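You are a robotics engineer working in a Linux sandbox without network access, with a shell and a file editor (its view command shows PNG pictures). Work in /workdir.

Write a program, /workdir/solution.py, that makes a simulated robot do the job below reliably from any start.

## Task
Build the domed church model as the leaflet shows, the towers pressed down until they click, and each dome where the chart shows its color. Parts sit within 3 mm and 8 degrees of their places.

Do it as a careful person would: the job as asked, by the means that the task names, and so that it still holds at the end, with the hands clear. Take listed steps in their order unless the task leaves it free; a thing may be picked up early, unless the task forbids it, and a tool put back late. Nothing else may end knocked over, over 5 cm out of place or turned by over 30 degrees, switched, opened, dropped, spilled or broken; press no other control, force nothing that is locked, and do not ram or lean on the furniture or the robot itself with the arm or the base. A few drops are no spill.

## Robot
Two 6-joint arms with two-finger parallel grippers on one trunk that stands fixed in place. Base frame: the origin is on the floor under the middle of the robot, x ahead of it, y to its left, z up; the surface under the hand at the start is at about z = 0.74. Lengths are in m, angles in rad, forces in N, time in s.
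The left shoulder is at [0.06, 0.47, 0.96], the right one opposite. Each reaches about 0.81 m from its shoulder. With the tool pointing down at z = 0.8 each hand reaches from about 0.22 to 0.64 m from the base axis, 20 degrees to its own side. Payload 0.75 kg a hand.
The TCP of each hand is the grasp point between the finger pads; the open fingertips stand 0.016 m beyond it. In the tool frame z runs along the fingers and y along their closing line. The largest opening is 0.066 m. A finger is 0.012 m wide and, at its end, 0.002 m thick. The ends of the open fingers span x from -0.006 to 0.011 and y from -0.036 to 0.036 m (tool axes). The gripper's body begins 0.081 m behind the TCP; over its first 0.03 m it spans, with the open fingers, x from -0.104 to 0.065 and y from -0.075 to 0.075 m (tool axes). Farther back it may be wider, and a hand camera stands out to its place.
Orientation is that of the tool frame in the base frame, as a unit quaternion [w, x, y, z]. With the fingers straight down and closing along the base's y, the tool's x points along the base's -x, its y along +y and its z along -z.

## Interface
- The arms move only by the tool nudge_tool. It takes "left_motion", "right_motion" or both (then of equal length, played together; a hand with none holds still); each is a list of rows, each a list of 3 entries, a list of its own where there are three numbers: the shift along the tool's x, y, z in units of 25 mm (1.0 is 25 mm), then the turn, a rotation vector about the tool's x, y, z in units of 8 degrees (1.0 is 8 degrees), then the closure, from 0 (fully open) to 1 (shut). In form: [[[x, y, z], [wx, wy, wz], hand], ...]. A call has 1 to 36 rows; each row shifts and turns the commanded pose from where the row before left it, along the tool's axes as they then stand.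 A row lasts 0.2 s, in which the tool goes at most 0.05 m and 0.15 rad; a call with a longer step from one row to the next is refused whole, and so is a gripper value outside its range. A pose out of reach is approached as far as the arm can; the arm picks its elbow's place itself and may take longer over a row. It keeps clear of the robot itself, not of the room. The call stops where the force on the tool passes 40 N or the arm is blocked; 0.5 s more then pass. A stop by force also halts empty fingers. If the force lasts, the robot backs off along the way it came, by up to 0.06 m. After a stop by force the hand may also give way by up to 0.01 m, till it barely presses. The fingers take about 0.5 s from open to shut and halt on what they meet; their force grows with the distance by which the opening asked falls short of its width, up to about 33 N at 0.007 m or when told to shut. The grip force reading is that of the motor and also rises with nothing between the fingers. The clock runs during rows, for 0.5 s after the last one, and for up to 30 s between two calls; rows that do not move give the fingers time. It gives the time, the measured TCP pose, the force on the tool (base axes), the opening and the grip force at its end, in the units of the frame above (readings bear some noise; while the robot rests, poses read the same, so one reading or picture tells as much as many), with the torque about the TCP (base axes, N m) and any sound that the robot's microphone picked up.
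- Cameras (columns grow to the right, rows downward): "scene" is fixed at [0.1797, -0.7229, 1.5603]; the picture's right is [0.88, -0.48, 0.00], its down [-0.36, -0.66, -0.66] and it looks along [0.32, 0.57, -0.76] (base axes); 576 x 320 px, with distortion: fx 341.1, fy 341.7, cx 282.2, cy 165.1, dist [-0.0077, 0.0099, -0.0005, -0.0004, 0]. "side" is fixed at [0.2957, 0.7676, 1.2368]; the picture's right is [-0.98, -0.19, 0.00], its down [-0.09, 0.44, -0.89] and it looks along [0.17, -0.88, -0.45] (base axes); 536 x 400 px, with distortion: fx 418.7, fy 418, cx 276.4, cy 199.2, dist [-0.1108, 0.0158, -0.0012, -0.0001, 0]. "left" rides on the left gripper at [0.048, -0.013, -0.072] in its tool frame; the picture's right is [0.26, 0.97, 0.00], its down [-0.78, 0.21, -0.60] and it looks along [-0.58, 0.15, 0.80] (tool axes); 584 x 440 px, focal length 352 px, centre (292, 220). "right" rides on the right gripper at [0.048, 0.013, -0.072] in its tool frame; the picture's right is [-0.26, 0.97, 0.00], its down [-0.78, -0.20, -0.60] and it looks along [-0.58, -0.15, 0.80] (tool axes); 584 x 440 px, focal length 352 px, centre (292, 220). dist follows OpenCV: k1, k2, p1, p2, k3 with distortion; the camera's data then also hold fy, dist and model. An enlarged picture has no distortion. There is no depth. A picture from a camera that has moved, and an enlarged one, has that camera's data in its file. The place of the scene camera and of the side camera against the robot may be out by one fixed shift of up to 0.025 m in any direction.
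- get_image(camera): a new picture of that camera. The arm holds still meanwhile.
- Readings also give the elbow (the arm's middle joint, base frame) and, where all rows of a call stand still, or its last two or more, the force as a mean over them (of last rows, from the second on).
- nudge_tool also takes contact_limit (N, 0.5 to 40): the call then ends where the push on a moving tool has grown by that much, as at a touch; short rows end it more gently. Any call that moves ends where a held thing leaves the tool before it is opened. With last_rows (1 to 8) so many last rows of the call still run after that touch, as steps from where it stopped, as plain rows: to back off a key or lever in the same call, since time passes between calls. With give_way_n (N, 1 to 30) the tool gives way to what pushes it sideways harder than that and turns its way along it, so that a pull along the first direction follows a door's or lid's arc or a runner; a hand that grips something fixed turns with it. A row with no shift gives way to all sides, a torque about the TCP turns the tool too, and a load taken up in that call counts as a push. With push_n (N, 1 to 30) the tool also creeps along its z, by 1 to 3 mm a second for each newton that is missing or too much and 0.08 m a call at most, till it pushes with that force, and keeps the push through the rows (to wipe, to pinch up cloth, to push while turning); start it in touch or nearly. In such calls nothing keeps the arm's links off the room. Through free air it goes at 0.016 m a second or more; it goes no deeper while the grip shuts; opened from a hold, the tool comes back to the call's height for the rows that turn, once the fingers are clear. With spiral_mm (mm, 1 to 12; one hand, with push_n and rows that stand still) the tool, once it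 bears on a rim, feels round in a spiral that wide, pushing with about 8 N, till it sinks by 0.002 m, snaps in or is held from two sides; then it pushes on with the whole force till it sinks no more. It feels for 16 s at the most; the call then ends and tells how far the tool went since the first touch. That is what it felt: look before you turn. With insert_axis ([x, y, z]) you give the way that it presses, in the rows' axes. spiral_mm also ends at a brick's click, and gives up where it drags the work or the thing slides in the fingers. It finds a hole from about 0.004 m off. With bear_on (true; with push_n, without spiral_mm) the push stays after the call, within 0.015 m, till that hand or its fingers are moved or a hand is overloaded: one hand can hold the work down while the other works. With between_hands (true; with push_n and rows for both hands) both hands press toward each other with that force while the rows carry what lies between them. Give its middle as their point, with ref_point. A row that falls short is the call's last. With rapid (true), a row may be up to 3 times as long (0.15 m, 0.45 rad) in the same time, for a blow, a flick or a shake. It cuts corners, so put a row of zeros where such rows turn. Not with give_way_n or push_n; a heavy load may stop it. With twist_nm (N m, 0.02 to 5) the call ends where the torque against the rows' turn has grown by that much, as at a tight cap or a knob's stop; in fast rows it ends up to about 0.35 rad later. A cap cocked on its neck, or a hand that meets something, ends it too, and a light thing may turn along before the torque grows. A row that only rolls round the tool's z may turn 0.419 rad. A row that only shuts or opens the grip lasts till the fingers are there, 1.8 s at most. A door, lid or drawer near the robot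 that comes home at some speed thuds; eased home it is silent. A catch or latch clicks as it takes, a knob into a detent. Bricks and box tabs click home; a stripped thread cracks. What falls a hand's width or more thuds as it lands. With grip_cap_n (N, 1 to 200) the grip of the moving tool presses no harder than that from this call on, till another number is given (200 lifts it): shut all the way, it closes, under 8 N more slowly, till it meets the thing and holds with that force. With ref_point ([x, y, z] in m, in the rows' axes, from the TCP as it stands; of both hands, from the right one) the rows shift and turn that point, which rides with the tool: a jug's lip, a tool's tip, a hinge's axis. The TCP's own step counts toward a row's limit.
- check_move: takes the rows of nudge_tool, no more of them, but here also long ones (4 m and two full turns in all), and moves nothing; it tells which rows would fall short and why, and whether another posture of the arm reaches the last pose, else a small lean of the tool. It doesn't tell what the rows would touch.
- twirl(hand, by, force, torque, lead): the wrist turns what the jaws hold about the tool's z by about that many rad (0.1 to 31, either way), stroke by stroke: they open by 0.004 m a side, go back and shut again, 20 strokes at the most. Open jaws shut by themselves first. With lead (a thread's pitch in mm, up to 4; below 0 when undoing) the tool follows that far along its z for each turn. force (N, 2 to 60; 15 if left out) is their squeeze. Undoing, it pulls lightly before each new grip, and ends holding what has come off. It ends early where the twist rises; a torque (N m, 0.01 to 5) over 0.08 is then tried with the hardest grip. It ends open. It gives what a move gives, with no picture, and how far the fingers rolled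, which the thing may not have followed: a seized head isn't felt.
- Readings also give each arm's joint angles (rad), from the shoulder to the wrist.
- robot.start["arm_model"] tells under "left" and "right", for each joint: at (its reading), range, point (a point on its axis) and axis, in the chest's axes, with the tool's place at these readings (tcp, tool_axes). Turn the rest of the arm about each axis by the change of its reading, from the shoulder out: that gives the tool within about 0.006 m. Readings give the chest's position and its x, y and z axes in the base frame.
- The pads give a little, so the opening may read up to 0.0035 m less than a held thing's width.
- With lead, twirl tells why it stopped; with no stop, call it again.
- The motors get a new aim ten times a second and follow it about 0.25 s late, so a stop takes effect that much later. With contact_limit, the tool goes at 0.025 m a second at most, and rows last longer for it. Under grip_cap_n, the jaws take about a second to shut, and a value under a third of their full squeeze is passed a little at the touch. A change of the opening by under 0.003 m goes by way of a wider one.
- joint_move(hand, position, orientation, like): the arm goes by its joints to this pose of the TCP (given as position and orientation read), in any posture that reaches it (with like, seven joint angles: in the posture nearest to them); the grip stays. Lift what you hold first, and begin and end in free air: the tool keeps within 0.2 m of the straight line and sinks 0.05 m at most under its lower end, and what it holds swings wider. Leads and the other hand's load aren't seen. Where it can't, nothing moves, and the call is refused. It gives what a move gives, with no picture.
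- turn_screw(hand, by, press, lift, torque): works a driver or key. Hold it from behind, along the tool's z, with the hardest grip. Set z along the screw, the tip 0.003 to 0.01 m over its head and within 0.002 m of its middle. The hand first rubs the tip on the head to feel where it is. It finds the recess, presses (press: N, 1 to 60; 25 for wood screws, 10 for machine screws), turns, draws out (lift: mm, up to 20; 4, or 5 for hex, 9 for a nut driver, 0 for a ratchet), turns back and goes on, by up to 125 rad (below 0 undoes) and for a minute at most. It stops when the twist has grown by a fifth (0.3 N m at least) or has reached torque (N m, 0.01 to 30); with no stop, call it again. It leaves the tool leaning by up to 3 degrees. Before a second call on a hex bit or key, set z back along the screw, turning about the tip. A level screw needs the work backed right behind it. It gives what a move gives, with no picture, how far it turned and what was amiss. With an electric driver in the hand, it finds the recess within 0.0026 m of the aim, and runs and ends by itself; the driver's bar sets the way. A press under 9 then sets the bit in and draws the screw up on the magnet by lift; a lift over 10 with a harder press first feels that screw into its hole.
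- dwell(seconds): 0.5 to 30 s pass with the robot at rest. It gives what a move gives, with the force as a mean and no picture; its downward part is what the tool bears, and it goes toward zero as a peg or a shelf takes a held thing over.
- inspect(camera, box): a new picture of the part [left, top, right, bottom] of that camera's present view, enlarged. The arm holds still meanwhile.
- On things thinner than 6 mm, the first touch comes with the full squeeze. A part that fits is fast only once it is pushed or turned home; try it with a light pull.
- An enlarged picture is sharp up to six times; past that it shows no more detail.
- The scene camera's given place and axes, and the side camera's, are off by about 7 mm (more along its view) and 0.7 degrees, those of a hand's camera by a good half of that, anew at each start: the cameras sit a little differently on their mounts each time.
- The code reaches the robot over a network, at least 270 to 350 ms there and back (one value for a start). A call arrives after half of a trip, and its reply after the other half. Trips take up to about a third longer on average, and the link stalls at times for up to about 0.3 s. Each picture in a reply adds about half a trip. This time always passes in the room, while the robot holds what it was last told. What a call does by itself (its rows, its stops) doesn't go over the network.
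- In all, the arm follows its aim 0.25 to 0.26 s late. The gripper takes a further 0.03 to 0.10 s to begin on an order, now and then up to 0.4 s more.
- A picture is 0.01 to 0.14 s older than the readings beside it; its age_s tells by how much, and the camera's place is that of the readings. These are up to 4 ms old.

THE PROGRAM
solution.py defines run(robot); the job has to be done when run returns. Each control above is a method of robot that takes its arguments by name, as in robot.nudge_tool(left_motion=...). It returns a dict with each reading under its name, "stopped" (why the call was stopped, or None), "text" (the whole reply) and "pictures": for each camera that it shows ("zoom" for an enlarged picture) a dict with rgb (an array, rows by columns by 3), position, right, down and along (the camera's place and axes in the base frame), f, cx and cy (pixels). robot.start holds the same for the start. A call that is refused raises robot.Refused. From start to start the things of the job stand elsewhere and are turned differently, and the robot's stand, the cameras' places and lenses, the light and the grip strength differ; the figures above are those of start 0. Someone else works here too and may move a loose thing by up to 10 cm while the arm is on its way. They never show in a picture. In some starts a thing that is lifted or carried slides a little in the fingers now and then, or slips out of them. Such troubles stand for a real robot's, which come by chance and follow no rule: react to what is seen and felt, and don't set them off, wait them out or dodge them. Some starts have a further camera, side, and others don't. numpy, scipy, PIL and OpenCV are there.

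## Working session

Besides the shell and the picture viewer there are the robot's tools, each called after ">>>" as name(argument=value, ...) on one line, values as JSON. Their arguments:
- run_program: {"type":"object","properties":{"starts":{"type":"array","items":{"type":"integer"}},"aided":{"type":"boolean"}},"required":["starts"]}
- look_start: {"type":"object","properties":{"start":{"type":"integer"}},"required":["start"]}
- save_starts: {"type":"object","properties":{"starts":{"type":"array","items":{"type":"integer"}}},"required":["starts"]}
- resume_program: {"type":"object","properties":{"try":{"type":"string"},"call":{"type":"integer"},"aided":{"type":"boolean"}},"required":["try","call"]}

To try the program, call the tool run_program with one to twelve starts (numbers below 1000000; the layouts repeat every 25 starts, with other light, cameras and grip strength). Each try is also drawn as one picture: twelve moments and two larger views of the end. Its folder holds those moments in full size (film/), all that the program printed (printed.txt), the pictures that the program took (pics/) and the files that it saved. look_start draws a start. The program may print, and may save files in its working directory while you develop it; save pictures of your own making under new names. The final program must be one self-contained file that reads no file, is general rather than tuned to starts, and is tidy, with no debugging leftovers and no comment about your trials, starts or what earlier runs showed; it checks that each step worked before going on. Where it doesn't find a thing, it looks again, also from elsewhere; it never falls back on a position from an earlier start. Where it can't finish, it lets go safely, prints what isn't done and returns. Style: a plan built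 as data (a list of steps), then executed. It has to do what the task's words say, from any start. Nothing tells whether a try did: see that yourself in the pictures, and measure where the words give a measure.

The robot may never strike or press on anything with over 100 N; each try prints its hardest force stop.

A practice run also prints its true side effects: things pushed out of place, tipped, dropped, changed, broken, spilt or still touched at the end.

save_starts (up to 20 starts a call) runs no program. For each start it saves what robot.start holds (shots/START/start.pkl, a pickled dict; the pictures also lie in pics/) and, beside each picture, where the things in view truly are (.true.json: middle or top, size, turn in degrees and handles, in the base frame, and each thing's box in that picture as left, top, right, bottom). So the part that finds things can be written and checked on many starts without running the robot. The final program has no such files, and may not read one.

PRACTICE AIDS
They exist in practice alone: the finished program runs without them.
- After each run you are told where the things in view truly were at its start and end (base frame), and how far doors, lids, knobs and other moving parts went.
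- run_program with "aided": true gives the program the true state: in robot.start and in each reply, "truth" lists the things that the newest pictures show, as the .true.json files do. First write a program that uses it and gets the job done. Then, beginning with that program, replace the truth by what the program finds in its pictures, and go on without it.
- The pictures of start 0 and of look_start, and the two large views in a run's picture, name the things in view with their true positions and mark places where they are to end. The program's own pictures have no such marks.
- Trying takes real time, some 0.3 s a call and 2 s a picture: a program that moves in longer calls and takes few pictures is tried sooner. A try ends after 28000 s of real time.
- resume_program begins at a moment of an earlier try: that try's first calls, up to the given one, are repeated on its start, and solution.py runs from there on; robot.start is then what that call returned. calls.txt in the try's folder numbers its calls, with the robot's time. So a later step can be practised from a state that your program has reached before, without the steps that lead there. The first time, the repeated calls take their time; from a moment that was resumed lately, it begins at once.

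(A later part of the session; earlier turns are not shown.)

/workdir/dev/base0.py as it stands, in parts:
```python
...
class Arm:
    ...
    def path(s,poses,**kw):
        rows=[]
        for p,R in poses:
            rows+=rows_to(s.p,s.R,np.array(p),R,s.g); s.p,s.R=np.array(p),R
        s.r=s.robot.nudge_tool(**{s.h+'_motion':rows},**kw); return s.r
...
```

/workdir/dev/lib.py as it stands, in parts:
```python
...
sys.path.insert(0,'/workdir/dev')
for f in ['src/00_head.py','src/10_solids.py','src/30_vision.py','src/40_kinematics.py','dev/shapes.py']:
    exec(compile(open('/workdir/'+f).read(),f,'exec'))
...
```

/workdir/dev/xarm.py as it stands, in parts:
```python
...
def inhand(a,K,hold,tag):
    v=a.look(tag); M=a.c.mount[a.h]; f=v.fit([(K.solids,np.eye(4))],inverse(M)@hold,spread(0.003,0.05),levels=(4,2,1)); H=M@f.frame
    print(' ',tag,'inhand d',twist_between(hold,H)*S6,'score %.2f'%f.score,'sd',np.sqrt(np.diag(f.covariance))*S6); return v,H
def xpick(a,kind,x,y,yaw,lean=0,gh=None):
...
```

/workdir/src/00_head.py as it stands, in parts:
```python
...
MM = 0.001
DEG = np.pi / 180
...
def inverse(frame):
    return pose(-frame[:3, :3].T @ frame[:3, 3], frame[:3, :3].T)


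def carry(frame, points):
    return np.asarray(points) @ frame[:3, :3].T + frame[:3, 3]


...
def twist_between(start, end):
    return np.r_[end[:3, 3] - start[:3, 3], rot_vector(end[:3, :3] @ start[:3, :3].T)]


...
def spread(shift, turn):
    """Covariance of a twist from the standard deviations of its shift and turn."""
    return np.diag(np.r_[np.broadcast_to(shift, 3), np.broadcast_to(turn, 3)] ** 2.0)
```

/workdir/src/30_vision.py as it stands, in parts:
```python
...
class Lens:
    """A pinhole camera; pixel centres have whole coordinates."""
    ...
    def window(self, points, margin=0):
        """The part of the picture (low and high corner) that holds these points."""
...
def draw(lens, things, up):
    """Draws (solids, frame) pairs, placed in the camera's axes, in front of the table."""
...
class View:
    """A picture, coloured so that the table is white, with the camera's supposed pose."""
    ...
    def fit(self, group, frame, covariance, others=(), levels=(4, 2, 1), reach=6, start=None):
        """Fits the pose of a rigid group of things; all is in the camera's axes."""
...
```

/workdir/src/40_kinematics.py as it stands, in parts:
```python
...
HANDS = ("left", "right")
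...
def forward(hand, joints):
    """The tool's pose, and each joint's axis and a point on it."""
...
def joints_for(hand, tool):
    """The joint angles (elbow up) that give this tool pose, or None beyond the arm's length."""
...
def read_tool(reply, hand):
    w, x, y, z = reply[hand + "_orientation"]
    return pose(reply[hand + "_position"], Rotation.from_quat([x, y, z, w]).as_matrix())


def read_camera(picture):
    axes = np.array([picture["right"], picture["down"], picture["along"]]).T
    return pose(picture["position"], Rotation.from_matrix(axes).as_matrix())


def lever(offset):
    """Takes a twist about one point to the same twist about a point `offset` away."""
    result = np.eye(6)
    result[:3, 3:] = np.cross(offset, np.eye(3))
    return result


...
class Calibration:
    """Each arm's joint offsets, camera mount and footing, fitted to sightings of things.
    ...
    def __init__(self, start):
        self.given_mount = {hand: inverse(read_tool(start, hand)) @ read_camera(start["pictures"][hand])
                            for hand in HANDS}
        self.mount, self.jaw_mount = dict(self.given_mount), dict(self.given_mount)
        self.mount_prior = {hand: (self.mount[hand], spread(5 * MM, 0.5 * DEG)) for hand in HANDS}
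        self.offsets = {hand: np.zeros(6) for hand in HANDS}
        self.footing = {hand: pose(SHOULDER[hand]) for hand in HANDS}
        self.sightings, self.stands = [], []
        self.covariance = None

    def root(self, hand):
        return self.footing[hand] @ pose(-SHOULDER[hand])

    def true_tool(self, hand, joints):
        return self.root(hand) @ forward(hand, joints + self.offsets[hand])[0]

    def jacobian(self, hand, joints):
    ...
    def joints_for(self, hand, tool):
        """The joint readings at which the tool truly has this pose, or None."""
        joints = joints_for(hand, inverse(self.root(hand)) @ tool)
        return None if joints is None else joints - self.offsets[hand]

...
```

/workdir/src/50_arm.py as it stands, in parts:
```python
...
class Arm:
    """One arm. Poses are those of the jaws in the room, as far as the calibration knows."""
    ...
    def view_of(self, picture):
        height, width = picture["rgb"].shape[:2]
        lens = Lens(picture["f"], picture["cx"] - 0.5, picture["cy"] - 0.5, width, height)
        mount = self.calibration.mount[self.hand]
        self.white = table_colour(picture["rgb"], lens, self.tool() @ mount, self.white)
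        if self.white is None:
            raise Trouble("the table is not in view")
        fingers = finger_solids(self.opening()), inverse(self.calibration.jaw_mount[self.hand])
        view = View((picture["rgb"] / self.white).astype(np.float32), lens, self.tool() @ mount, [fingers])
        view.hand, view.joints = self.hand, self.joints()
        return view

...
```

>>> run_program(starts=[0,1], aided=true)

```text
start 0: the program ran to its end; ended at 174 s after 62 calls; force stops 0; side effects: none; picture: runs/018_start0/film.png
truly, at the start (base frame, m): church model base middle [0.461, -0.094, 0.763], turned -90.0 degrees; small dome middle [0.286, -0.046, 0.766], turned 122.0 degrees; small dome middle [0.639, 0.203, 0.766], turned 116.0 degrees; small dome middle [0.554, -0.365, 0.766], turned 155.0 degrees; small dome middle [0.295, -0.129, 0.766], turned 76.0 degrees; large dome middle [0.438, 0.321, 0.77], turned 10.0 degrees; large dome middle [0.645, -0.097, 0.77], turned 43.0 degrees; large dome middle [0.292, 0.085, 0.77], turned 83.0 degrees; large dome middle [0.429, -0.267, 0.77], turned 4.0 degrees; tent spire middle [0.331, -0.312, 0.773], turned -91.0 degrees; top dome middle [0.639, -0.266, 0.763], turned -56.0 degrees; model tree middle [0.37, 0.168, 0.762], turned 149.0 degrees; short tower middle [0.454, 0.15, 0.767], turned 17.0 degrees; short tower middle [0.27, -0.225, 0.767], turned 158.0 degrees; short tower middle [0.31, 0.008, 0.767], turned -88.0 degrees; short tower middle [0.509, -0.27, 0.767], turned 141.0 degrees
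truly, at the end (base frame, m): church model base middle [0.461, -0.094, 0.763], turned -90.0 degrees; small dome middle [0.286, -0.046, 0.766], turned 122.0 degrees; small dome middle [0.639, 0.203, 0.766], turned 116.0 degrees; small dome middle [0.554, -0.365, 0.766], turned 155.0 degrees; small dome middle [0.295, -0.129, 0.766], turned 76.0 degrees; large dome middle [0.438, 0.321, 0.77], turned 10.0 degrees; large dome middle [0.645, -0.097, 0.77], turned 43.0 degrees; large dome middle [0.292, 0.085, 0.77], turned 83.0 degrees; large dome middle [0.429, -0.267, 0.77], turned 4.0 degrees; tent spire middle [0.331, -0.312, 0.773], turned -91.0 degrees; top dome middle [0.639, -0.266, 0.763], turned -56.0 degrees; model tree middle [0.37, 0.168, 0.762], turned 149.0 degrees; short tower middle [0.454, 0.15, 0.767], turned 17.0 degrees; short tower middle [0.27, -0.225, 0.767], turned 158.0 degrees; short tower middle [0.31, 0.008, 0.767], turned -88.0 degrees; short tower middle [0.509, -0.27, 0.767], turned 141.0 degrees

start 1: the program ran to its end; ended at 154 s after 56 calls; force stops 0; side effects: none; picture: runs/018_start1/film.png
truly, at the start (base frame, m): church model base middle [0.515, -0.129, 0.763], turned -91.0 degrees; small dome middle [0.339, -0.395, 0.766], turned 101.0 degrees; small dome middle [0.511, 0.185, 0.766], turned -140.0 degrees; small dome middle [0.487, -0.318, 0.766], turned 173.0 degrees; small dome middle [0.36, 0.218, 0.766], turned 87.0 degrees; large dome middle [0.623, 0.166, 0.77], turned -137.0 degrees; large dome middle [0.545, -0.414, 0.77], turned 92.0 degrees; large dome middle [0.345, -0.016, 0.77], turned -3.0 degrees; large dome middle [0.594, -0.337, 0.77], turned 126.0 degrees; tent spire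 middle [0.675, -0.276, 0.773], turned 15.0 degrees; top dome middle [0.44, -0.455, 0.763], turned -141.0 degrees; model tree middle [0.345, 0.13, 0.762], turned -117.0 degrees; short tower middle [0.607, 0.098, 0.767], turned -53.0 degrees; short tower middle [0.535, -0.471, 0.767], turned 30.0 degrees; short tower middle [0.394, 0.053, 0.767], turned 99.0 degrees; short tower middle [0.339, -0.119, 0.767], turned -78.0 degrees
truly, at the end (base frame, m): church model base middle [0.515, -0.129, 0.763], turned -91.0 degrees; small dome middle [0.339, -0.395, 0.766], turned 101.0 degrees; small dome middle [0.511, 0.185, 0.766], turned -140.0 degrees; small dome middle [0.487, -0.318, 0.766], turned 173.0 degrees; small dome middle [0.36, 0.218, 0.766], turned 87.0 degrees; large dome middle [0.623, 0.166, 0.77], turned -137.0 degrees; large dome middle [0.545, -0.414, 0.77], turned 92.0 degrees; large dome middle [0.345, -0.016, 0.77], turned -3.0 degrees; large dome middle [0.594, -0.337, 0.77], turned 126.0 degrees; tent spire middle [0.675, -0.276, 0.773], turned 15.0 degrees; top dome middle [0.44, -0.455, 0.763], turned -141.0 degrees; model tree middle [0.345, 0.13, 0.762], turned -117.0 degrees; short tower middle [0.607, 0.098, 0.767], turned -53.0 degrees; short tower middle [0.535, -0.471, 0.767], turned 30.0 degrees; short tower middle [0.394, 0.053, 0.767], turned 99.0 degrees; short tower middle [0.339, -0.119, 0.767], turned -78.0 degrees
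```

```bash
cd /workdir; cat > dev/lib2.py <<'E'
import sys,os,pickle,time,glob,json
sys.path.insert(0,'/workdir/dev')
for f in sorted(glob.glob('/workdir/src/*.py')):
    exec(compile(open(f).read(),f,'exec'))
np.set_printoptions(precision=3,suppress=True,linewidth=200)
def load_log(run):
    out=[]
    for e in pickle.load(open(f'/workdir/runs/{run}/log.pkl','rb')):
        if e[0]=='skip': continue
        tag,h,r,P,tw=e; P=dict(P); P['rgb']=cv2.imdecode(P['rgb'],-1); out.append((tag,h,r,P,tw))
    return out
def load_start(n): return pickle.load(open(f'/workdir/shots/{n}/start.pkl','rb'))
def tile(ims,cols,path='/workdir/pics/m.png',scale=1.0):
    ims=[cv2.resize(i,None,fx=scale,fy=scale,interpolation=cv2.INTER_AREA) if scale!=1 else i for i in ims]
    h=max(i.shape[0] for i in ims); w=max(i.shape[1] for i in ims)
    out=np.zeros((h*((len(ims)+cols-1)//cols),w*cols,3),np.uint8)
    for k,i in enumerate(ims): out[k//cols*h:k//cols*h+i.shape[0],k%cols*w:k%cols*w+i.shape[1]]=i
    cv2.imwrite(path,out[:,:,::-1])
def u8(a,gain=(182,165,140)): return np.clip(a*gain,0,255).astype(np.uint8)
def overlay(view,things,crop=True,size=(584,440),margin=10):
    lens=view.lens
    if crop:
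        lo,hi=lens.window(np.vstack([carry(things[0][1],s.corners*MM) for s in things[0][0]]),margin)
        c=(lo+hi)/2; k=min(size[0]/max((hi-lo)[0],1),size[1]/max((hi-lo)[1],1))
    else: c=lens.size/2; k=size[0]/lens.size[0]
    M=np.array([[k,0,size[0]/2-k*c[0]],[0,k,size[1]/2-k*c[1]]])
    im=cv2.warpAffine(view.colour,M,size,flags=cv2.INTER_CUBIC)
    L=Lens(lens.f*k,*(M@np.r_[lens.centre,1]),*size)
    d=draw(L,list(things)+view.foreground,view.frame[2,:3])
    a,b=u8(im),u8(d.colour)
    e=cv2.Canny(b,40,80)>0
    o=a.copy(); o[e]=(0,255,255)
    return a,o,b
E
python - <<'E'
exec(open('dev/lib2.py').read())
L=load_log('018_start1')
for tag,h,r,P,tw in L: print(tag,h,(tw[:3]*1000).round(1),(tw[3:]/DEG).round(1),r['t'])
tile([P['rgb'][::-1,::-1] for tag,h,r,P,tw in L if tag=='survey'],4,scale=0.7)
E
```

```text
survey left [-2.8 -0.7  1.8] [-0.6 -0.7 -0.3] 12.3
survey left [ 1.8 -0.5 -6.4] [-0.2  1.1  0.6] 18.8
survey left [ 0.1 -2.2  0.4] [-0.1 -0.3 -0.1] 24.5
survey left [-1.2  1.4  3.1] [-0.  -0.5 -0.1] 29.6
survey left [ 0.6 -0.6 -4. ] [0.6 0.4 0.1] 35.1
survey left [0.6 0.8 2.4] [ 0.2 -0.9  0. ] 39.4
survey left [-2.5  0.2  2.9] [-0.5  0.1 -0.2] 43.8
survey left [ 1.7 -1.3 -7.1] [1.  0.3 0.5] 49.7
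base 0 25 left [0.1 2.7 3.2] [-0.2 -1.  -0.1] 55.2
base 0 35 left [ 0.9 -0.6  0.6] [-0.  0. -0.] 58.4
survey right [ 0.7  0.6 -3.1] [ 0.2  0.7 -0.3] 67.7
survey right [ 0.4  2.9 -1.1] [0.4 0.3 0.1] 74.0
survey right [ 1.  -0.4  1.1] [-0.2 -0.4  0.1] 79.7
survey right [0.4 0.5 3.2] [ 0.1 -0.7  0. ] 84.8
survey right [ 0.5 -0.7 -3.3] [-0.8  0.3  0.3] 90.3
survey right [ 0.6 -1.4  2.6] [-0.1 -0.5 -0.2] 94.5
survey right [-2.6 -0.3  2.7] [0.5 0.1 0.1] 99.0
survey right [-0.3  2.3 -5.7] [-0.8  0.2 -0.3] 104.9
base -35 10 right [-0.9  0.1  0.6] [ 0.2 -0.1  0.3] 108.9
base 0 0 right [-0.7 -1.5  1.8] [ 0.3 -0.1 -0.1] 112.4
base 0 10 right [ 2.4 -0.3 -2.8] [-0.3  0.1  0.1] 115.9
base 0 25 right [-1.  -0.5  3.7] [ 0.6 -0.5 -0.1] 121.4
base 0 35 right [-0.7  0.1  1.3] [ 0.1 -0.1  0.2] 124.5
base 20 -10 right [ 0.9  0.9 -9.8] [-0.6  0.5 -0.6] 135.2
base 35 10 right [-1.1 -1.2  2.7] [ 0.6 -0.1  0.1] 141.2
base 70 0 right [ 0.3 -0.3 -4.2] [-0.8  0.3 -0.2] 146.1
```

View /workdir/pics/m.png

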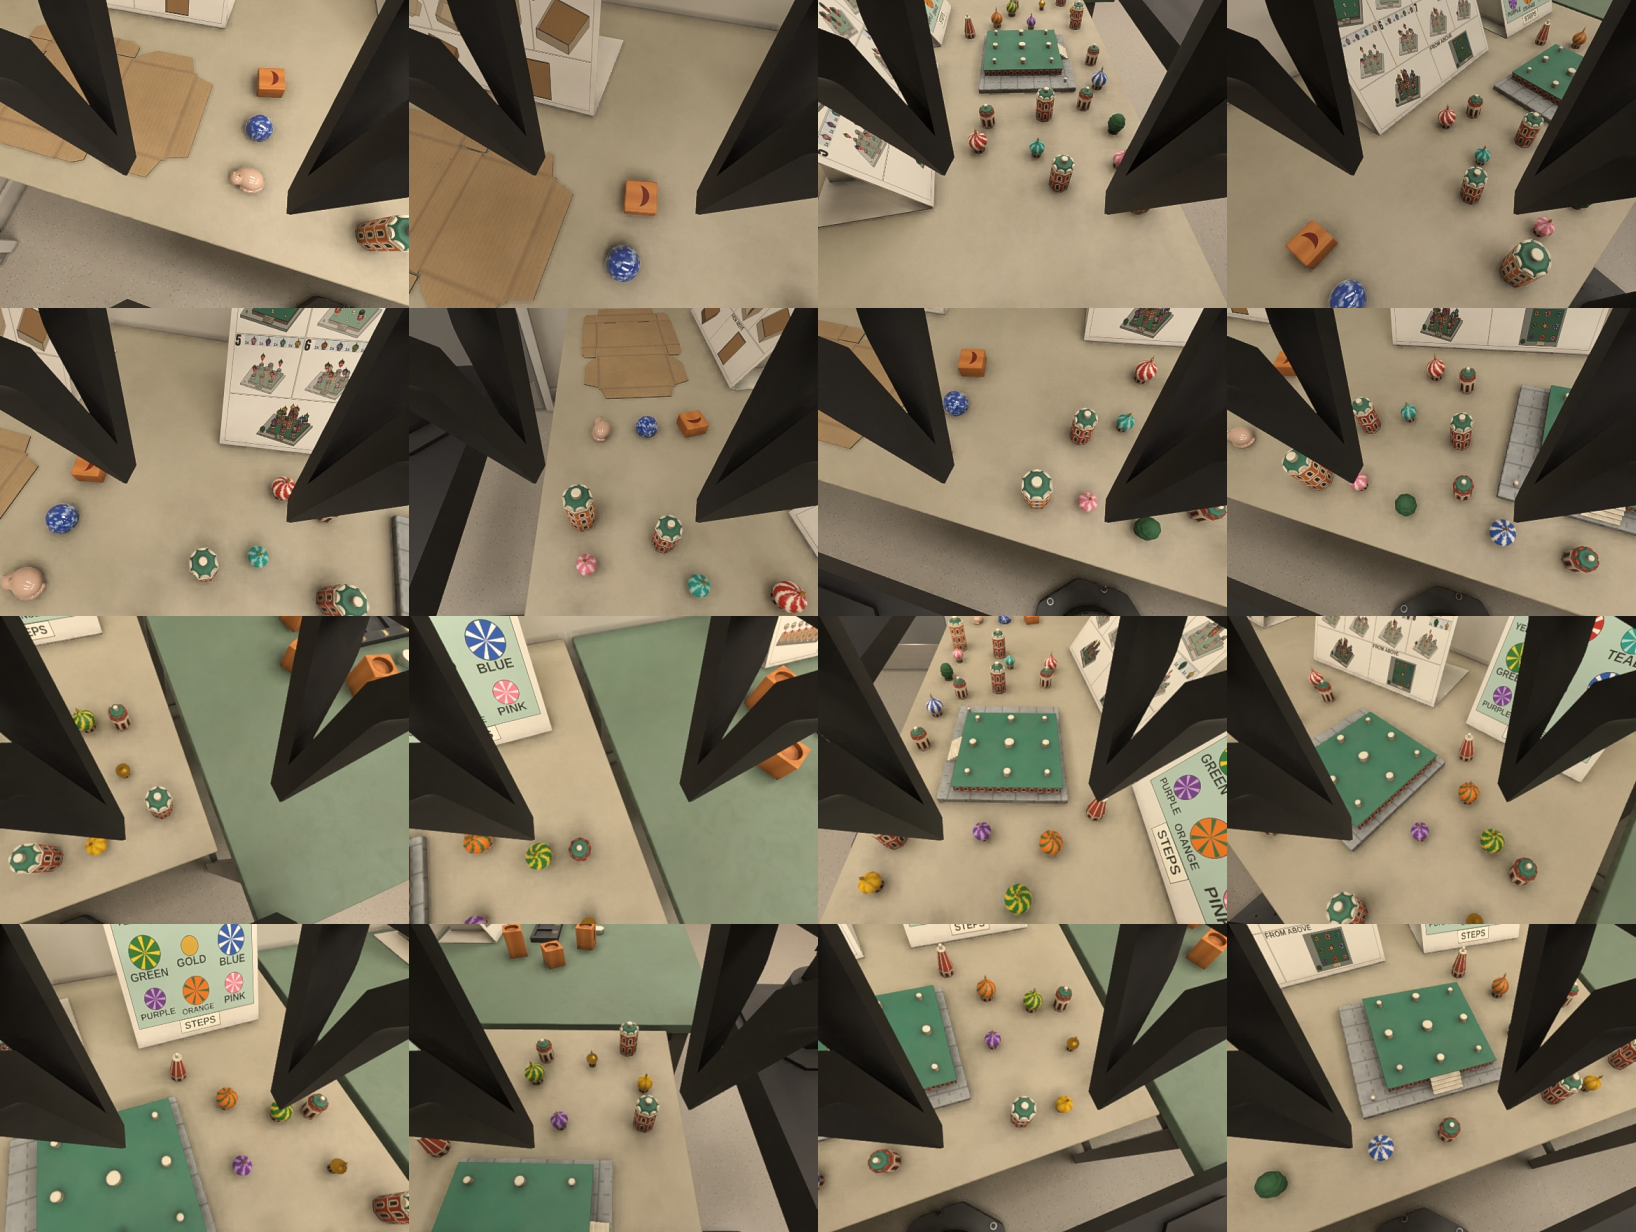

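>>> run_program(starts=[2,4,5,7,9,15,18,24], aided=true)

```text
start 2: the program ran to its end; ended at 139 s after 51 calls; force stops 0; side effects: none; picture: runs/019_start2/film.png
truly, at the start (base frame, m): church model base middle [0.545, -0.072, 0.763], turned 93.0 degrees; small dome middle [0.672, -0.329, 0.766], turned 149.0 degrees; small dome middle [0.645, 0.161, 0.766], turned 55.0 degrees; small dome middle [0.423, -0.427, 0.766], turned -148.0 degrees; small dome middle [0.326, -0.008, 0.766], turned 76.0 degrees; large dome middle [0.503, 0.18, 0.77], turned -50.0 degrees; large dome middle [0.483, -0.271, 0.77], turned -39.0 degrees; large dome middle [0.346, 0.095, 0.77], turned 13.0 degrees; large dome middle [0.351, -0.253, 0.77], turned -71.0 degrees; tent spire middle [0.376, -0.331, 0.773], turned 17.0 degrees; top dome middle [0.289, -0.286, 0.763], turned 93.0 degrees; model tree middle [0.712, 0.221, 0.762], turned -16.0 degrees; short tower middle [0.565, 0.13, 0.767], turned -94.0 degrees; short tower middle [0.565, -0.277, 0.767], turned -180.0 degrees; short tower middle [0.454, 0.241, 0.767], turned 3.0 degrees; short tower middle [0.425, -0.28, 0.767], turned 88.0 degrees
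truly, at the end (base frame, m): church model base middle [0.545, -0.072, 0.763], turned 93.0 degrees; small dome middle [0.672, -0.329, 0.766], turned 149.0 degrees; small dome middle [0.645, 0.161, 0.766], turned 55.0 degrees; small dome middle [0.423, -0.427, 0.766], turned -148.0 degrees; small dome middle [0.326, -0.008, 0.766], turned 76.0 degrees; large dome middle [0.503, 0.18, 0.77], turned -50.0 degrees; large dome middle [0.483, -0.271, 0.77], turned -39.0 degrees; large dome middle [0.346, 0.095, 0.77], turned 13.0 degrees; large dome middle [0.351, -0.253, 0.77], turned -71.0 degrees; tent spire middle [0.376, -0.331, 0.773], turned 17.0 degrees; top dome middle [0.289, -0.286, 0.763], turned 93.0 degrees; model tree middle [0.712, 0.221, 0.762], turned -16.0 degrees; short tower middle [0.565, 0.13, 0.767], turned -94.0 degrees; short tower middle [0.565, -0.277, 0.767], turned -180.0 degrees; short tower middle [0.454, 0.241, 0.767], turned 3.0 degrees; short tower middle [0.425, -0.28, 0.767], turned 88.0 degrees

start 4: the program ran to its end; ended at 163 s after 57 calls; force stops 0; side effects: none; picture: runs/019_start4/film.png
truly, at the start (base frame, m): church model base middle [0.516, 0.04, 0.763], turned -90.0 degrees; small dome middle [0.313, 0.073, 0.766], turned 40.0 degrees; small dome middle [0.56, 0.247, 0.766], turned 27.0 degrees; small dome middle [0.664, -0.231, 0.766], turned 11.0 degrees; small dome middle [0.329, 0.27, 0.766], turned -140.0 degrees; large dome middle [0.344, -0.012, 0.77], turned 116.0 degrees; large dome middle [0.363, -0.116, 0.77], turned -76.0 degrees; large dome middle [0.677, 0.224, 0.77], turned 89.0 degrees; large dome middle [0.516, -0.227, 0.77], turned -113.0 degrees; tent spire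 middle [0.595, -0.233, 0.773], turned 153.0 degrees; top dome middle [0.586, -0.177, 0.763], turned -118.0 degrees; model tree middle [0.335, 0.337, 0.762], turned 159.0 degrees; short tower middle [0.412, 0.238, 0.767], turned -71.0 degrees; short tower middle [0.359, -0.322, 0.767], turned -136.0 degrees; short tower middle [0.424, 0.315, 0.767], turned 24.0 degrees; short tower middle [0.488, -0.306, 0.767], turned 74.0 degrees
truly, at the end (base frame, m): church model base middle [0.516, 0.04, 0.763], turned -90.0 degrees; small dome middle [0.313, 0.073, 0.766], turned 40.0 degrees; small dome middle [0.56, 0.247, 0.766], turned 27.0 degrees; small dome middle [0.664, -0.231, 0.766], turned 11.0 degrees; small dome middle [0.329, 0.27, 0.766], turned -140.0 degrees; large dome middle [0.344, -0.012, 0.77], turned 116.0 degrees; large dome middle [0.363, -0.116, 0.77], turned -76.0 degrees; large dome middle [0.677, 0.224, 0.77], turned 89.0 degrees; large dome middle [0.516, -0.227, 0.77], turned -113.0 degrees; tent spire middle [0.595, -0.233, 0.773], turned 153.0 degrees; top dome middle [0.586, -0.177, 0.763], turned -118.0 degrees; model tree middle [0.335, 0.337, 0.762], turned 159.0 degrees; short tower middle [0.412, 0.238, 0.767], turned -71.0 degrees; short tower middle [0.359, -0.322, 0.767], turned -136.0 degrees; short tower middle [0.424, 0.315, 0.767], turned 24.0 degrees; short tower middle [0.488, -0.306, 0.767], turned 74.0 degrees

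start 5: the program ran to its end; ended at 163 s after 56 calls; force stops 0; side effects: none; picture: runs/019_start5/film.png
truly, at the start (base frame, m): church model base middle [0.53, 0.005, 0.763], turned -90.0 degrees; small dome middle [0.655, -0.361, 0.766], turned -74.0 degrees; small dome middle [0.314, 0.141, 0.766], turned 130.0 degrees; small dome middle [0.494, -0.334, 0.766], turned 87.0 degrees; small dome middle [0.619, 0.224, 0.766], turned -112.0 degrees; large dome middle [0.349, 0.073, 0.77], turned -154.0 degrees; large dome middle [0.403, -0.232, 0.77], turned -123.0 degrees; large dome middle [0.517, 0.194, 0.77], turned -114.0 degrees; large dome middle [0.335, -0.282, 0.77], turned 107.0 degrees; tent spire middle [0.628, -0.293, 0.773], turned -116.0 degrees; top dome middle [0.562, -0.42, 0.763], turned 49.0 degrees; model tree middle [0.441, 0.222, 0.762], turned -86.0 degrees; short tower middle [0.343, 0.345, 0.767], turned 15.0 degrees; short tower middle [0.355, -0.065, 0.767], turned 103.0 degrees; short tower middle [0.319, -0.006, 0.767], turned 100.0 degrees; short tower middle [0.321, -0.35, 0.767], turned -173.0 degrees
truly, at the end (base frame, m): church model base middle [0.53, 0.005, 0.763], turned -90.0 degrees; small dome middle [0.655, -0.361, 0.766], turned -74.0 degrees; small dome middle [0.314, 0.141, 0.766], turned 130.0 degrees; small dome middle [0.494, -0.334, 0.766], turned 87.0 degrees; small dome middle [0.619, 0.224, 0.766], turned -112.0 degrees; large dome middle [0.349, 0.073, 0.77], turned -154.0 degrees; large dome middle [0.403, -0.232, 0.77], turned -123.0 degrees; large dome middle [0.517, 0.194, 0.77], turned -114.0 degrees; large dome middle [0.335, -0.282, 0.77], turned 107.0 degrees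; tent spire middle [0.628, -0.293, 0.773], turned -116.0 degrees; top dome middle [0.562, -0.42, 0.763], turned 49.0 degrees; model tree middle [0.441, 0.222, 0.762], turned -86.0 degrees; short tower middle [0.343, 0.345, 0.767], turned 15.0 degrees; short tower middle [0.355, -0.065, 0.767], turned 103.0 degrees; short tower middle [0.319, -0.006, 0.767], turned 100.0 degrees; short tower middle [0.321, -0.35, 0.767], turned -173.0 degrees

start 7: the program ran to its end; ended at 148 s after 54 calls; force stops 0; side effects: none; picture: runs/019_start7/film.png
truly, at the start (base frame, m): church model base middle [0.537, -0.015, 0.763], turned -1.0 degrees; small dome middle [0.333, -0.1, 0.766], turned 127.0 degrees; small dome middle [0.322, 0.006, 0.766], turned -127.0 degrees; small dome middle [0.364, -0.339, 0.766], turned -152.0 degrees; small dome middle [0.388, 0.282, 0.766], turned -100.0 degrees; large dome middle [0.354, 0.211, 0.77], turned -41.0 degrees; large dome middle [0.408, -0.213, 0.77], turned 5.0 degrees; large dome middle [0.457, 0.278, 0.77], turned 72.0 degrees; large dome middle [0.575, -0.221, 0.77], turned 77.0 degrees; tent spire middle [0.431, -0.294, 0.773], turned -23.0 degrees; top dome middle [0.595, -0.325, 0.763], turned 68.0 degrees; model tree middle [0.473, 0.177, 0.762], turned -128.0 degrees; short tower middle [0.628, 0.146, 0.767], turned 42.0 degrees; short tower middle [0.521, -0.259, 0.767], turned -179.0 degrees; short tower middle [0.647, 0.316, 0.767], turned -76.0 degrees; short tower middle [0.526, -0.35, 0.767], turned 22.0 degrees
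truly, at the end (base frame, m): church model base middle [0.537, -0.015, 0.763], turned -1.0 degrees; small dome middle [0.333, -0.1, 0.766], turned 127.0 degrees; small dome middle [0.322, 0.006, 0.766], turned -127.0 degrees; small dome middle [0.364, -0.339, 0.766], turned -152.0 degrees; small dome middle [0.388, 0.282, 0.766], turned -100.0 degrees; large dome middle [0.354, 0.211, 0.77], turned -41.0 degrees; large dome middle [0.408, -0.213, 0.77], turned 5.0 degrees; large dome middle [0.457, 0.278, 0.77], turned 72.0 degrees; large dome middle [0.575, -0.221, 0.77], turned 77.0 degrees; tent spire middle [0.431, -0.294, 0.773], turned -23.0 degrees; top dome middle [0.595, -0.325, 0.763], turned 68.0 degrees; model tree middle [0.473, 0.177, 0.762], turned -128.0 degrees; short tower middle [0.628, 0.146, 0.767], turned 42.0 degrees; short tower middle [0.521, -0.259, 0.767], turned -179.0 degrees; short tower middle [0.647, 0.316, 0.767], turned -76.0 degrees; short tower middle [0.526, -0.35, 0.767], turned 22.0 degrees

start 9: the program ran to its end; ended at 145 s after 51 calls; force stops 0; side effects: none; picture: runs/019_start9/film.png
truly, at the start (base frame, m): church model base middle [0.573, -0.011, 0.763], turned 177.0 degrees; small dome middle [0.364, -0.324, 0.766], turned -40.0 degrees; small dome middle [0.539, 0.313, 0.766], turned 156.0 degrees; small dome middle [0.638, -0.179, 0.766], turned -170.0 degrees; small dome middle [0.358, 0.053, 0.766], turned 44.0 degrees; large dome middle [0.435, 0.465, 0.77], turned 87.0 degrees; large dome middle [0.358, -0.223, 0.77], turned 37.0 degrees; large dome middle [0.321, 0.147, 0.77], turned -170.0 degrees; large dome middle [0.565, -0.369, 0.77], turned -25.0 degrees; tent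 spire middle [0.451, -0.27, 0.773], turned -143.0 degrees; top dome middle [0.698, -0.238, 0.763], turned 20.0 degrees; model tree middle [0.4, 0.317, 0.762], turned 160.0 degrees; short tower middle [0.379, 0.377, 0.767], turned 55.0 degrees; short tower middle [0.301, -0.112, 0.767], turned 75.0 degrees; short tower middle [0.694, 0.186, 0.767], turned 39.0 degrees; short tower middle [0.495, -0.173, 0.767], turned -47.0 degrees
truly, at the end (base frame, m): church model base middle [0.573, -0.011, 0.763], turned 177.0 degrees; small dome middle [0.364, -0.324, 0.766], turned -40.0 degrees; small dome middle [0.539, 0.313, 0.766], turned 156.0 degrees; small dome middle [0.638, -0.179, 0.766], turned -170.0 degrees; small dome middle [0.358, 0.053, 0.766], turned 44.0 degrees; large dome middle [0.435, 0.465, 0.77], turned 87.0 degrees; large dome middle [0.358, -0.223, 0.77], turned 37.0 degrees; large dome middle [0.321, 0.147, 0.77], turned -170.0 degrees; large dome middle [0.565, -0.369, 0.77], turned -25.0 degrees; tent spire middle [0.451, -0.27, 0.773], turned -143.0 degrees; top dome middle [0.698, -0.238, 0.763], turned 20.0 degrees; model tree middle [0.4, 0.317, 0.762], turned 160.0 degrees; short tower middle [0.379, 0.377, 0.767], turned 55.0 degrees; short tower middle [0.301, -0.112, 0.767], turned 75.0 degrees; short tower middle [0.694, 0.186, 0.767], turned 39.0 degrees; short tower middle [0.495, -0.173, 0.767], turned -47.0 degrees

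start 15: the program ran to its end; ended at 149 s after 52 calls; force stops 0; side effects: none; picture: runs/019_start15/film.png
truly, at the start (base frame, m): church model base middle [0.583, 0.171, 0.763], turned -89.0 degrees; small dome middle [0.639, -0.293, 0.766], turned -170.0 degrees; small dome middle [0.406, 0.412, 0.766], turned -9.0 degrees; small dome middle [0.364, -0.121, 0.766], turned 112.0 degrees; small dome middle [0.324, 0.352, 0.766], turned -72.0 degrees; large dome middle [0.327, 0.177, 0.77], turned -171.0 degrees; large dome middle [0.645, -0.214, 0.77], turned -12.0 degrees; large dome middle [0.535, 0.388, 0.77], turned -130.0 degrees; large dome middle [0.398, -0.311, 0.77], turned -75.0 degrees; tent spire middle [0.449, -0.018, 0.773], turned -109.0 degrees; top dome middle [0.566, -0.321, 0.763], turned 169.0 degrees; model tree middle [0.323, 0.28, 0.762], turned -82.0 degrees; short tower middle [0.459, 0.378, 0.767], turned 11.0 degrees; short tower middle [0.514, -0.262, 0.767], turned -43.0 degrees; short tower middle [0.486, 0.465, 0.767], turned 155.0 degrees; short tower middle [0.566, -0.041, 0.767], turned 105.0 degrees
truly, at the end (base frame, m): church model base middle [0.583, 0.171, 0.763], turned -89.0 degrees; small dome middle [0.639, -0.293, 0.766], turned -170.0 degrees; small dome middle [0.406, 0.412, 0.766], turned -9.0 degrees; small dome middle [0.364, -0.121, 0.766], turned 112.0 degrees; small dome middle [0.324, 0.352, 0.766], turned -72.0 degrees; large dome middle [0.327, 0.177, 0.77], turned -171.0 degrees; large dome middle [0.645, -0.214, 0.77], turned -12.0 degrees; large dome middle [0.535, 0.388, 0.77], turned -130.0 degrees; large dome middle [0.398, -0.311, 0.77], turned -75.0 degrees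; tent spire middle [0.449, -0.018, 0.773], turned -109.0 degrees; top dome middle [0.566, -0.321, 0.763], turned 169.0 degrees; model tree middle [0.323, 0.28, 0.762], turned -82.0 degrees; short tower middle [0.459, 0.378, 0.767], turned 11.0 degrees; short tower middle [0.514, -0.262, 0.767], turned -43.0 degrees; short tower middle [0.486, 0.465, 0.767], turned 155.0 degrees; short tower middle [0.566, -0.041, 0.767], turned 105.0 degrees

start 18: the program ran to its end; ended at 159 s after 59 calls; force stops 0; side effects: none; picture: runs/019_start18/film.png
truly, at the start (base frame, m): church model base middle [0.51, -0.021, 0.763], turned 176.0 degrees; small dome middle [0.601, -0.381, 0.766], turned -24.0 degrees; small dome middle [0.279, 0.218, 0.766], turned 98.0 degrees; small dome middle [0.298, -0.14, 0.766], turned -138.0 degrees; small dome middle [0.537, 0.316, 0.766], turned 8.0 degrees; large dome middle [0.301, 0.02, 0.77], turned -82.0 degrees; large dome middle [0.457, -0.237, 0.77], turned -95.0 degrees; large dome middle [0.583, 0.37, 0.77], turned -78.0 degrees; large dome middle [0.276, -0.204, 0.77], turned 175.0 degrees; tent spire middle [0.537, -0.421, 0.773], turned -60.0 degrees; top dome middle [0.475, -0.386, 0.763], turned -130.0 degrees; model tree middle [0.324, 0.277, 0.762], turned 27.0 degrees; short tower middle [0.417, 0.184, 0.767], turned 119.0 degrees; short tower middle [0.377, -0.213, 0.767], turned 0.0 degrees; short tower middle [0.298, 0.133, 0.767], turned 96.0 degrees; short tower middle [0.394, -0.315, 0.767], turned -124.0 degrees
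truly, at the end (base frame, m): church model base middle [0.51, -0.021, 0.763], turned 176.0 degrees; small dome middle [0.601, -0.381, 0.766], turned -24.0 degrees; small dome middle [0.279, 0.218, 0.766], turned 98.0 degrees; small dome middle [0.298, -0.14, 0.766], turned -138.0 degrees; small dome middle [0.537, 0.316, 0.766], turned 8.0 degrees; large dome middle [0.301, 0.02, 0.77], turned -82.0 degrees; large dome middle [0.457, -0.237, 0.77], turned -95.0 degrees; large dome middle [0.583, 0.37, 0.77], turned -78.0 degrees; large dome middle [0.276, -0.204, 0.77], turned 175.0 degrees; tent spire middle [0.537, -0.421, 0.773], turned -60.0 degrees; top dome middle [0.475, -0.386, 0.763], turned -130.0 degrees; model tree middle [0.324, 0.277, 0.762], turned 27.0 degrees; short tower middle [0.417, 0.184, 0.767], turned 119.0 degrees; short tower middle [0.377, -0.213, 0.767], turned 0.0 degrees; short tower middle [0.298, 0.133, 0.767], turned 96.0 degrees; short tower middle [0.394, -0.315, 0.767], turned -124.0 degrees

start 24: the program ran to its end; ended at 148 s after 55 calls; force stops 0; side effects: none; picture: runs/019_start24/film.png
truly, at the start (base frame, m): church model base middle [0.517, -0.061, 0.763], turned -90.0 degrees; small dome middle [0.705, -0.142, 0.766], turned 144.0 degrees; small dome middle [0.519, 0.387, 0.766], turned 125.0 degrees; small dome middle [0.47, -0.256, 0.766], turned -31.0 degrees; small dome middle [0.413, -0.226, 0.766], turned -33.0 degrees; large dome middle [0.449, 0.342, 0.77], turned 135.0 degrees; large dome middle [0.317, -0.083, 0.77], turned 76.0 degrees; large dome middle [0.49, 0.177, 0.77], turned 170.0 degrees; large dome middle [0.337, 0.006, 0.77], turned 55.0 degrees; tent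 spire middle [0.41, -0.291, 0.773], turned -128.0 degrees; top dome middle [0.551, -0.29, 0.763], turned -95.0 degrees; model tree middle [0.403, 0.174, 0.762], turned 174.0 degrees; short tower middle [0.341, 0.079, 0.767], turned 18.0 degrees; short tower middle [0.504, -0.364, 0.767], turned -98.0 degrees; short tower middle [0.665, 0.049, 0.767], turned 2.0 degrees; short tower middle [0.527, -0.47, 0.767], turned -145.0 degrees
truly, at the end (base frame, m): church model base middle [0.517, -0.061, 0.763], turned -90.0 degrees; small dome middle [0.705, -0.142, 0.766], turned 144.0 degrees; small dome middle [0.519, 0.387, 0.766], turned 125.0 degrees; small dome middle [0.47, -0.256, 0.766], turned -31.0 degrees; small dome middle [0.413, -0.226, 0.766], turned -33.0 degrees; large dome middle [0.449, 0.342, 0.77], turned 135.0 degrees; large dome middle [0.317, -0.083, 0.77], turned 76.0 degrees; large dome middle [0.49, 0.177, 0.77], turned 170.0 degrees; large dome middle [0.337, 0.006, 0.77], turned 55.0 degrees; tent spire middle [0.41, -0.291, 0.773], turned -128.0 degrees; top dome middle [0.551, -0.29, 0.763], turned -95.0 degrees; model tree middle [0.403, 0.174, 0.762], turned 174.0 degrees; short tower middle [0.341, 0.079, 0.767], turned 18.0 degrees; short tower middle [0.504, -0.364, 0.767], turned -98.0 degrees; short tower middle [0.665, 0.049, 0.767], turned 2.0 degrees; short tower middle [0.527, -0.47, 0.767], turned -145.0 degrees
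```

```bash
cd /workdir; cat dev/t_h2.py dev/t_h3.py; sed -n 1,60p dev/xarm.py
```

```text
exec(open('dev/lib.py').read())
np.set_printoptions(precision=1,linewidth=250)
out=pickle.load(open(f'runs/012_start5/log.pkl','rb')); h='right'
o=[x for x in out if x[0]==0.67]; c0=o[4][2][h][0]
for x in o:
    c,q,j=x[2][h]; print(str(x[1]).rjust(4),'joint reading',((j-c0)*1000).round(0),' pose-vs-joints',twist_between(forward(h,j)[0],forward(h,q)[0])*1000,' cmd err',twist_between(forward(h,c)[0],forward(h,j)[0])[:3]*1000)
exec(open('dev/lib.py').read())
np.set_printoptions(precision=1,linewidth=250,formatter={'float':lambda x:'%5.1f'%x,'int':lambda x:'%3d'%x})
out=pickle.load(open(sys.argv[1]+'/log.pkl','rb'))
for tag,d in out:
    s=tag.ljust(10)
    for h in HANDS:
        aim,T,j,F=d[h]; R=rot(UP*SIDE[h]*0.5); s+=' | '+str(R@twist_between(aim,T)[:3]*1000)+str(((j-joints_for(h,aim))*1000).round().astype(int))
    print(s)
# ---- experiment harness (development only)
import pickle,sys,os,time
np.set_printoptions(precision=1,suppress=True,linewidth=220)
LOG=[]
def slim(r): return {k:v for k,v in r.items() if k not in('text',)}
def load_cal(n):
    B,out=pickle.load(open(f'/workdir/dev/cal_009_start{n}.pkl','rb')); st=pickle.load(open(f'/workdir/shots/{n}/start.pkl','rb'))
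    c=Calibration(st); c.stands=[B]
    c.sightings=[Sighting(o['h'],read_joints(o['r'],o['h']),o['cam']@inverse(c.given_mount[o['h']]),Fit(*o['fit']),0) for o in out]
    c.solve(8); return c,st
def table_colour(rgb,ref=None):
    a=rgb[::3,::3].reshape(-1,3).astype(float)+1
    l=np.log(a); c=np.c_[l[:,0]-l[:,1],l[:,2]-l[:,1]]
    m=(a[:,1]>90)
    c0=np.median(c[m],0) if ref is None else np.log(ref[[0,2]]/ref[1])
    for w in (0.06,0.04,0.03):
        k=m&(np.abs(c-c0).max(1)<w)
        if k.sum()<30: return ref
        c0=np.median(c[k],0)
    return np.median(a[k],0)
def pointing(yaw,lean,roll=0): return rot(UP*yaw)@rot([0,-lean,0])@FINGERS_DOWN@rot(UP*roll)
class X:
    def __init__(s,robot,h,c,st):
        s.robot,s.h,s.c=robot,h,c; s.r=robot.start; s.aim=read_tool(s.r,h); s.g=0; s.white=table_colour(st['pictures'][h]['rgb'])
    def tool(s): return s.c.true_tool(s.h,read_joints(s.r,s.h),read_tool(s.r,s.h))
    def cmd(s,T): return forward(s.h,s.c.joints_for(s.h,T))[0]
    def rows(s,poses,step=0.04):
        rows=[]
        for P in poses:
            tw=twist_between(s.aim,P); n=max(1,int(np.ceil(max(np.linalg.norm(tw[:3])/step,np.linalg.norm(tw[3:])/0.13))))
            for i in range(n):
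                R=s.aim[:3,:3]; rows.append([(R.T@tw[:3]/n/0.025).tolist(),(R.T@tw[3:]/n/(8*DEG)).tolist(),float(s.g)]); s.aim=nudged(s.aim,tw/n)
        return rows
    def still(s,n): return [[[0,0,0],[0,0,0],float(s.g)]]*n
    def play(s,rows,**kw):
        for i in range(0,len(rows),36): s.r=s.robot.nudge_tool(**{s.h+'_motion':rows[i:i+36]},**kw)
        return s.r
    def travel(s,T):
        q0=joints_for(s.h,s.aim); q1=s.c.joints_for(s.h,T); P=forward(s.h,q1)[0]; tw=twist_between(s.aim,P)
        n=int(max(np.linalg.norm(tw[:3])/0.03,np.abs(q1-q0).max()/0.08,np.linalg.norm(tw[3:])/0.1))+1
        return s.play(s.rows([forward(s.h,q0+(q1-q0)*(i+1)/n)[0] for i in range(n)])+s.still(2))
    def glide(s,T,step=0.02,hold=2,**kw): return s.play(s.rows([s.cmd(T)],step)+s.still(hold),**kw)
    def shift(s,tw,step=0.01,hold=2,**kw): return s.play(s.rows([nudged(s.aim,np.r_[tw,0,0,0][:6])],step)+s.still(hold),**kw)
    def settle(s,T,n=3,tol=0.0007,z=True):
        for i in range(n):
            e=twist_between(s.tool(),T)
            if not z or abs(e[2])<0.002: e[2]=0
            if np.linalg.norm(e[:2])<tol and e[2]==0 and np.linalg.norm(e[3:])<0.01: break
            s.shift(e)
    def grip(s,g,n=5,**kw): s.g=g; return s.play(s.still(n),**kw)
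    def look(s,tag=''):
        r=s.robot.get_image(camera=s.h); P=r['pictures'][s.h]; LOG.append((tag,s.h,slim(s.r),slim(r),s.aim.copy())); s.truth=r.get('truth')
        h,w=P['rgb'].shape[:2]; M=s.c.mount[s.h]
        s.white=table_colour(P['rgb'],s.white)
        return View((P['rgb']/s.white).astype(np.float32),Lens(P['f'],P['cx']-.5,P['cy']-.5,w,h),s.tool()@M,[(finger_solids(s.r[s.h+'_width']),inverse(M))])
    def say(s,tag,T=None,text=False):
        r=s.r; e=twist_between(T,s.tool()) if T is not None else np.r_[s.tool()[:3,3]-UP*0.74,0,0,0]; lag=twist_between(s.aim,read_tool(r,s.h))
        print(tag,'t%.0f'%r['t'],'e',e[:3]*1000,e[3:]/DEG,'lag',lag[:3]*1000,'F',np.array(r[s.h+'_ft_force']),'w%.1f g%.0f'%(r[s.h+'_width']*1000,r[s.h+'_grip_force']),r['stopped'] or '',{k:v for k,v in r.items() if not k.startswith(('left','right','chest')) and k not in('t','stopped','text','pictures','truth')} or '')
        if text: print('   TEXT',[l for l in r['text'].split('\n') if not l.startswith(('left','right','chest','t:'))][:6])
def table_cov(v,xy=0.003,yaw=0.1):
```

```bash
cd /workdir; python - <<'E'
import re
s=open('src/40_kinematics.py').read()
s=s.replace('''        self.given_mount = {hand: inverse(read_tool(start, hand)) @ read_camera(start["pictures"][hand])
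                            for hand in HANDS}
        self.mount, self.jaw_mount = dict(self.given_mount), dict(self.given_mount)
''','''        self.mount = {hand: inverse(read_tool(start, hand)) @ read_camera(start["pictures"][hand])
                      for hand in HANDS}
        self.jaws = {hand: np.eye(4) for hand in HANDS}
''')
s=s.replace('''        return self.root(hand) @ forward(hand, joints + self.offsets[hand])[0]
''','''        return self.root(hand) @ forward(hand, joints + self.offsets[hand])[0] @ self.jaws[hand]

    def camera(self, hand, joints):
        return self.true_tool(hand, joints) @ self.mount[hand]
''')
s=s.replace("joints_for(hand, inverse(self.root(hand)) @ tool)","joints_for(hand, inverse(self.root(hand)) @ tool @ inverse(self.jaws[hand]))")
open('src/40_kinematics.py','w').write(s)
s=open('src/50_arm.py').read()
s=s.replace("inverse(self.calibration.jaw_mount[self.hand])","inverse(mount)")
open('src/50_arm.py','w').write(s)
E
cat >> dev/lib2.py <<'E'
class FakeRobot:
    def __init__(s,start): s.start=start
def replay(run):
    n=int(run.split('start')[1]); st=load_start(n); c=Calibration(st); rb=FakeRobot(st); A={h:Arm(rb,h,c) for h in HANDS}; V=[]
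    for tag,h,r,P,tw in load_log(run):
        A[h].reply=r; v=A[h].view_of(P); v.tag=tag; V.append(v)
    return st,c,A,V
RUNS=[os.path.basename(p) for p in sorted(glob.glob('/workdir/runs/01[89]_start*'))]
def truth(n):
    d={}
    for f in glob.glob(f'/workdir/shots/{n}/pics/*.true.json'):
        j=json.load(open(f)); j=j if isinstance(j,list) else j['things']
        for t in j: d[(t['name'],tuple(np.round(t['centre'],3)))]=t
    return list(d.values())
E
cat dev/t_reach.py | head -8
python - <<'E'
exec(open('dev/lib2.py').read())
ims=[]
for run in RUNS:
    st,c,A,V=replay(run)
    for h in HANDS:
        vs=[v for v in V if v.hand==h and v.tag=='survey']
        clean=View(np.percentile([v.colour for v in vs],80,axis=0).astype(np.float32),vs[0].lens,vs[0].frame)
        solids,F=vs[0].foreground[0]
        cov=lever(F[:3,3])@spread(6*MM,0.6*DEG)@lever(F[:3,3]).T
        t=time.time(); f=clean.fit([(solids,np.eye(4))],F,cov,levels=(8,8,4,2,1,1))
        e=twist_between(F,f.frame); print(run,h,A[h].white,'score %.2f'%f.score,f.seen,(e[:3]*1000).round(1),(e[3:]/DEG).round(2),(np.sqrt(np.diag(f.covariance))*np.r_[[1000]*3,[57]*3]).round(2),'%.1fs'%(time.time()-t))
        ims.append(overlay(clean,[(solids,f.frame)],crop=False)[1])
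tile(ims[:12],4,scale=0.6)
E
```

```text
exec(open('dev/lib.py').read())
def truth(n):
    out={}
    for f in glob.glob(f'shots/{n}/pics/*.true.json'):
        for t in json.load(open(f))['things']: out[(t['name'],tuple(t['centre']))]=t
    return list(out.values())
def minlean(p):
    best=(99,None)
018_start0 left [190. 167. 138.] score 0.98 900 [ 2.5  1.7 -8.6] [ 0.42 -0.   -0.21] [0.07 0.09 0.17 0.2  0.21 0.08] 0.1s
018_start0 right [184. 161. 133.] score 0.99 900 [1.6 1.2 5.4] [ 0.1   0.44 -0.16] [0.07 0.09 0.21 0.17 0.2  0.07] 0.1s
018_start1 left [177.  159.5 129. ] score 0.99 900 [-1.9  2.2  2.2] [-0.1  -0.21 -0.09] [0.08 0.09 0.2  0.18 0.22 0.08] 0.1s
018_start1 right [183. 163. 129.] score 0.98 900 [-0.3 -0.6  4.2] [0.08 0.04 0.18] [0.07 0.09 0.21 0.17 0.2  0.07] 0.1s
019_start15 left [165. 145. 119.] score 0.98 900 [ 3.2  1.7 -6. ] [ 0.35 -0.37  0.04] [0.08 0.09 0.19 0.2  0.21 0.08] 0.1s
019_start15 right [122. 132. 109.] score 0.98 900 [1.  6.3 1.7] [-0.39  0.    0.14] [0.08 0.09 0.21 0.19 0.24 0.08] 0.1s
019_start18 left [216. 193. 160.] score 0.99 900 [3.7 4.3 1.2] [-0.23 -0.12 -0.15] [0.08 0.09 0.21 0.19 0.23 0.08] 0.1s
019_start18 right [158. 172. 149.] score 0.97 900 [ 0.8 -3.5 -4.7] [ 0.25  0.2  -0.26] [0.07 0.1  0.19 0.18 0.19 0.07] 0.1s
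019_start2 left [236. 219. 183.] score 0.98 900 [ 5.9 -0.7  8.4] [ 0.07 -0.06  0.45] [0.07 0.09 0.22 0.17 0.19 0.08] 0.1s
019_start2 right [211. 197. 166.] score 0.98 900 [-1.   1.6  0.3] [ 0.1  -0.33 -0.15] [0.07 0.09 0.19 0.18 0.2  0.08] 0.1s
019_start24 left [227. 210. 171.] score 0.98 900 [ 1.5 -0.7  2.6] [ 0.11 -0.21  0.17] [0.07 0.09 0.2  0.18 0.19 0.07] 0.1s
019_start24 right [225. 200. 159.] score 0.99 900 [ 3.5  1.9 -2.4] [-0.14  0.09 -0.04] [0.07 0.09 0.19 0.18 0.21 0.07] 0.1s
019_start4 left [204. 182. 153.] score 0.99 900 [ 3.   5.6 10.1] [-0.39 -0.44  0.  ] [0.08 0.09 0.23 0.18 0.23 0.08] 0.1s
019_start4 right [168. 182. 152.] score 0.98 900 [-2.2 -1.7  1.1] [0.36 0.11 0.44] [0.07 0.09 0.2  0.18 0.18 0.07] 0.1s
019_start5 left [202. 188. 160.] score 0.98 900 [ 2.1 -1.1 -2.7] [ 0.24 -0.2   0.3 ] [0.07 0.09 0.19 0.18 0.19 0.08] 0.1s
019_start5 right [144. 154. 131.] score 0.99 900 [-5.6  2.2  2.7] [ 0.3   0.21 -0.09] [0.07 0.09 0.21 0.18 0.2  0.08] 0.1s
019_start7 left [179. 164. 139.] score 0.99 900 [5.  2.3 5.4] [ 0.24 -0.19 -0.02] [0.08 0.09 0.22 0.18 0.21 0.08] 0.1s
019_start7 right [172. 155. 130.] score 0.98 900 [ 2.1 -1.7 -6.2] [-0.03  0.04 -0.38] [0.07 0.09 0.18 0.18 0.2  0.07] 0.1s
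019_start9 left [192. 177. 152.] score 0.99 900 [-1.3  0.5  8.3] [ 0.2  -0.29 -0.17] [0.08 0.09 0.21 0.17 0.21 0.08] 0.1s
019_start9 right [145. 150. 123.] score 0.98 900 [-2.4  0.7 -1.7] [0.4  0.02 0.4 ] [0.07 0.09 0.2  0.18 0.2  0.08] 0.1s
```

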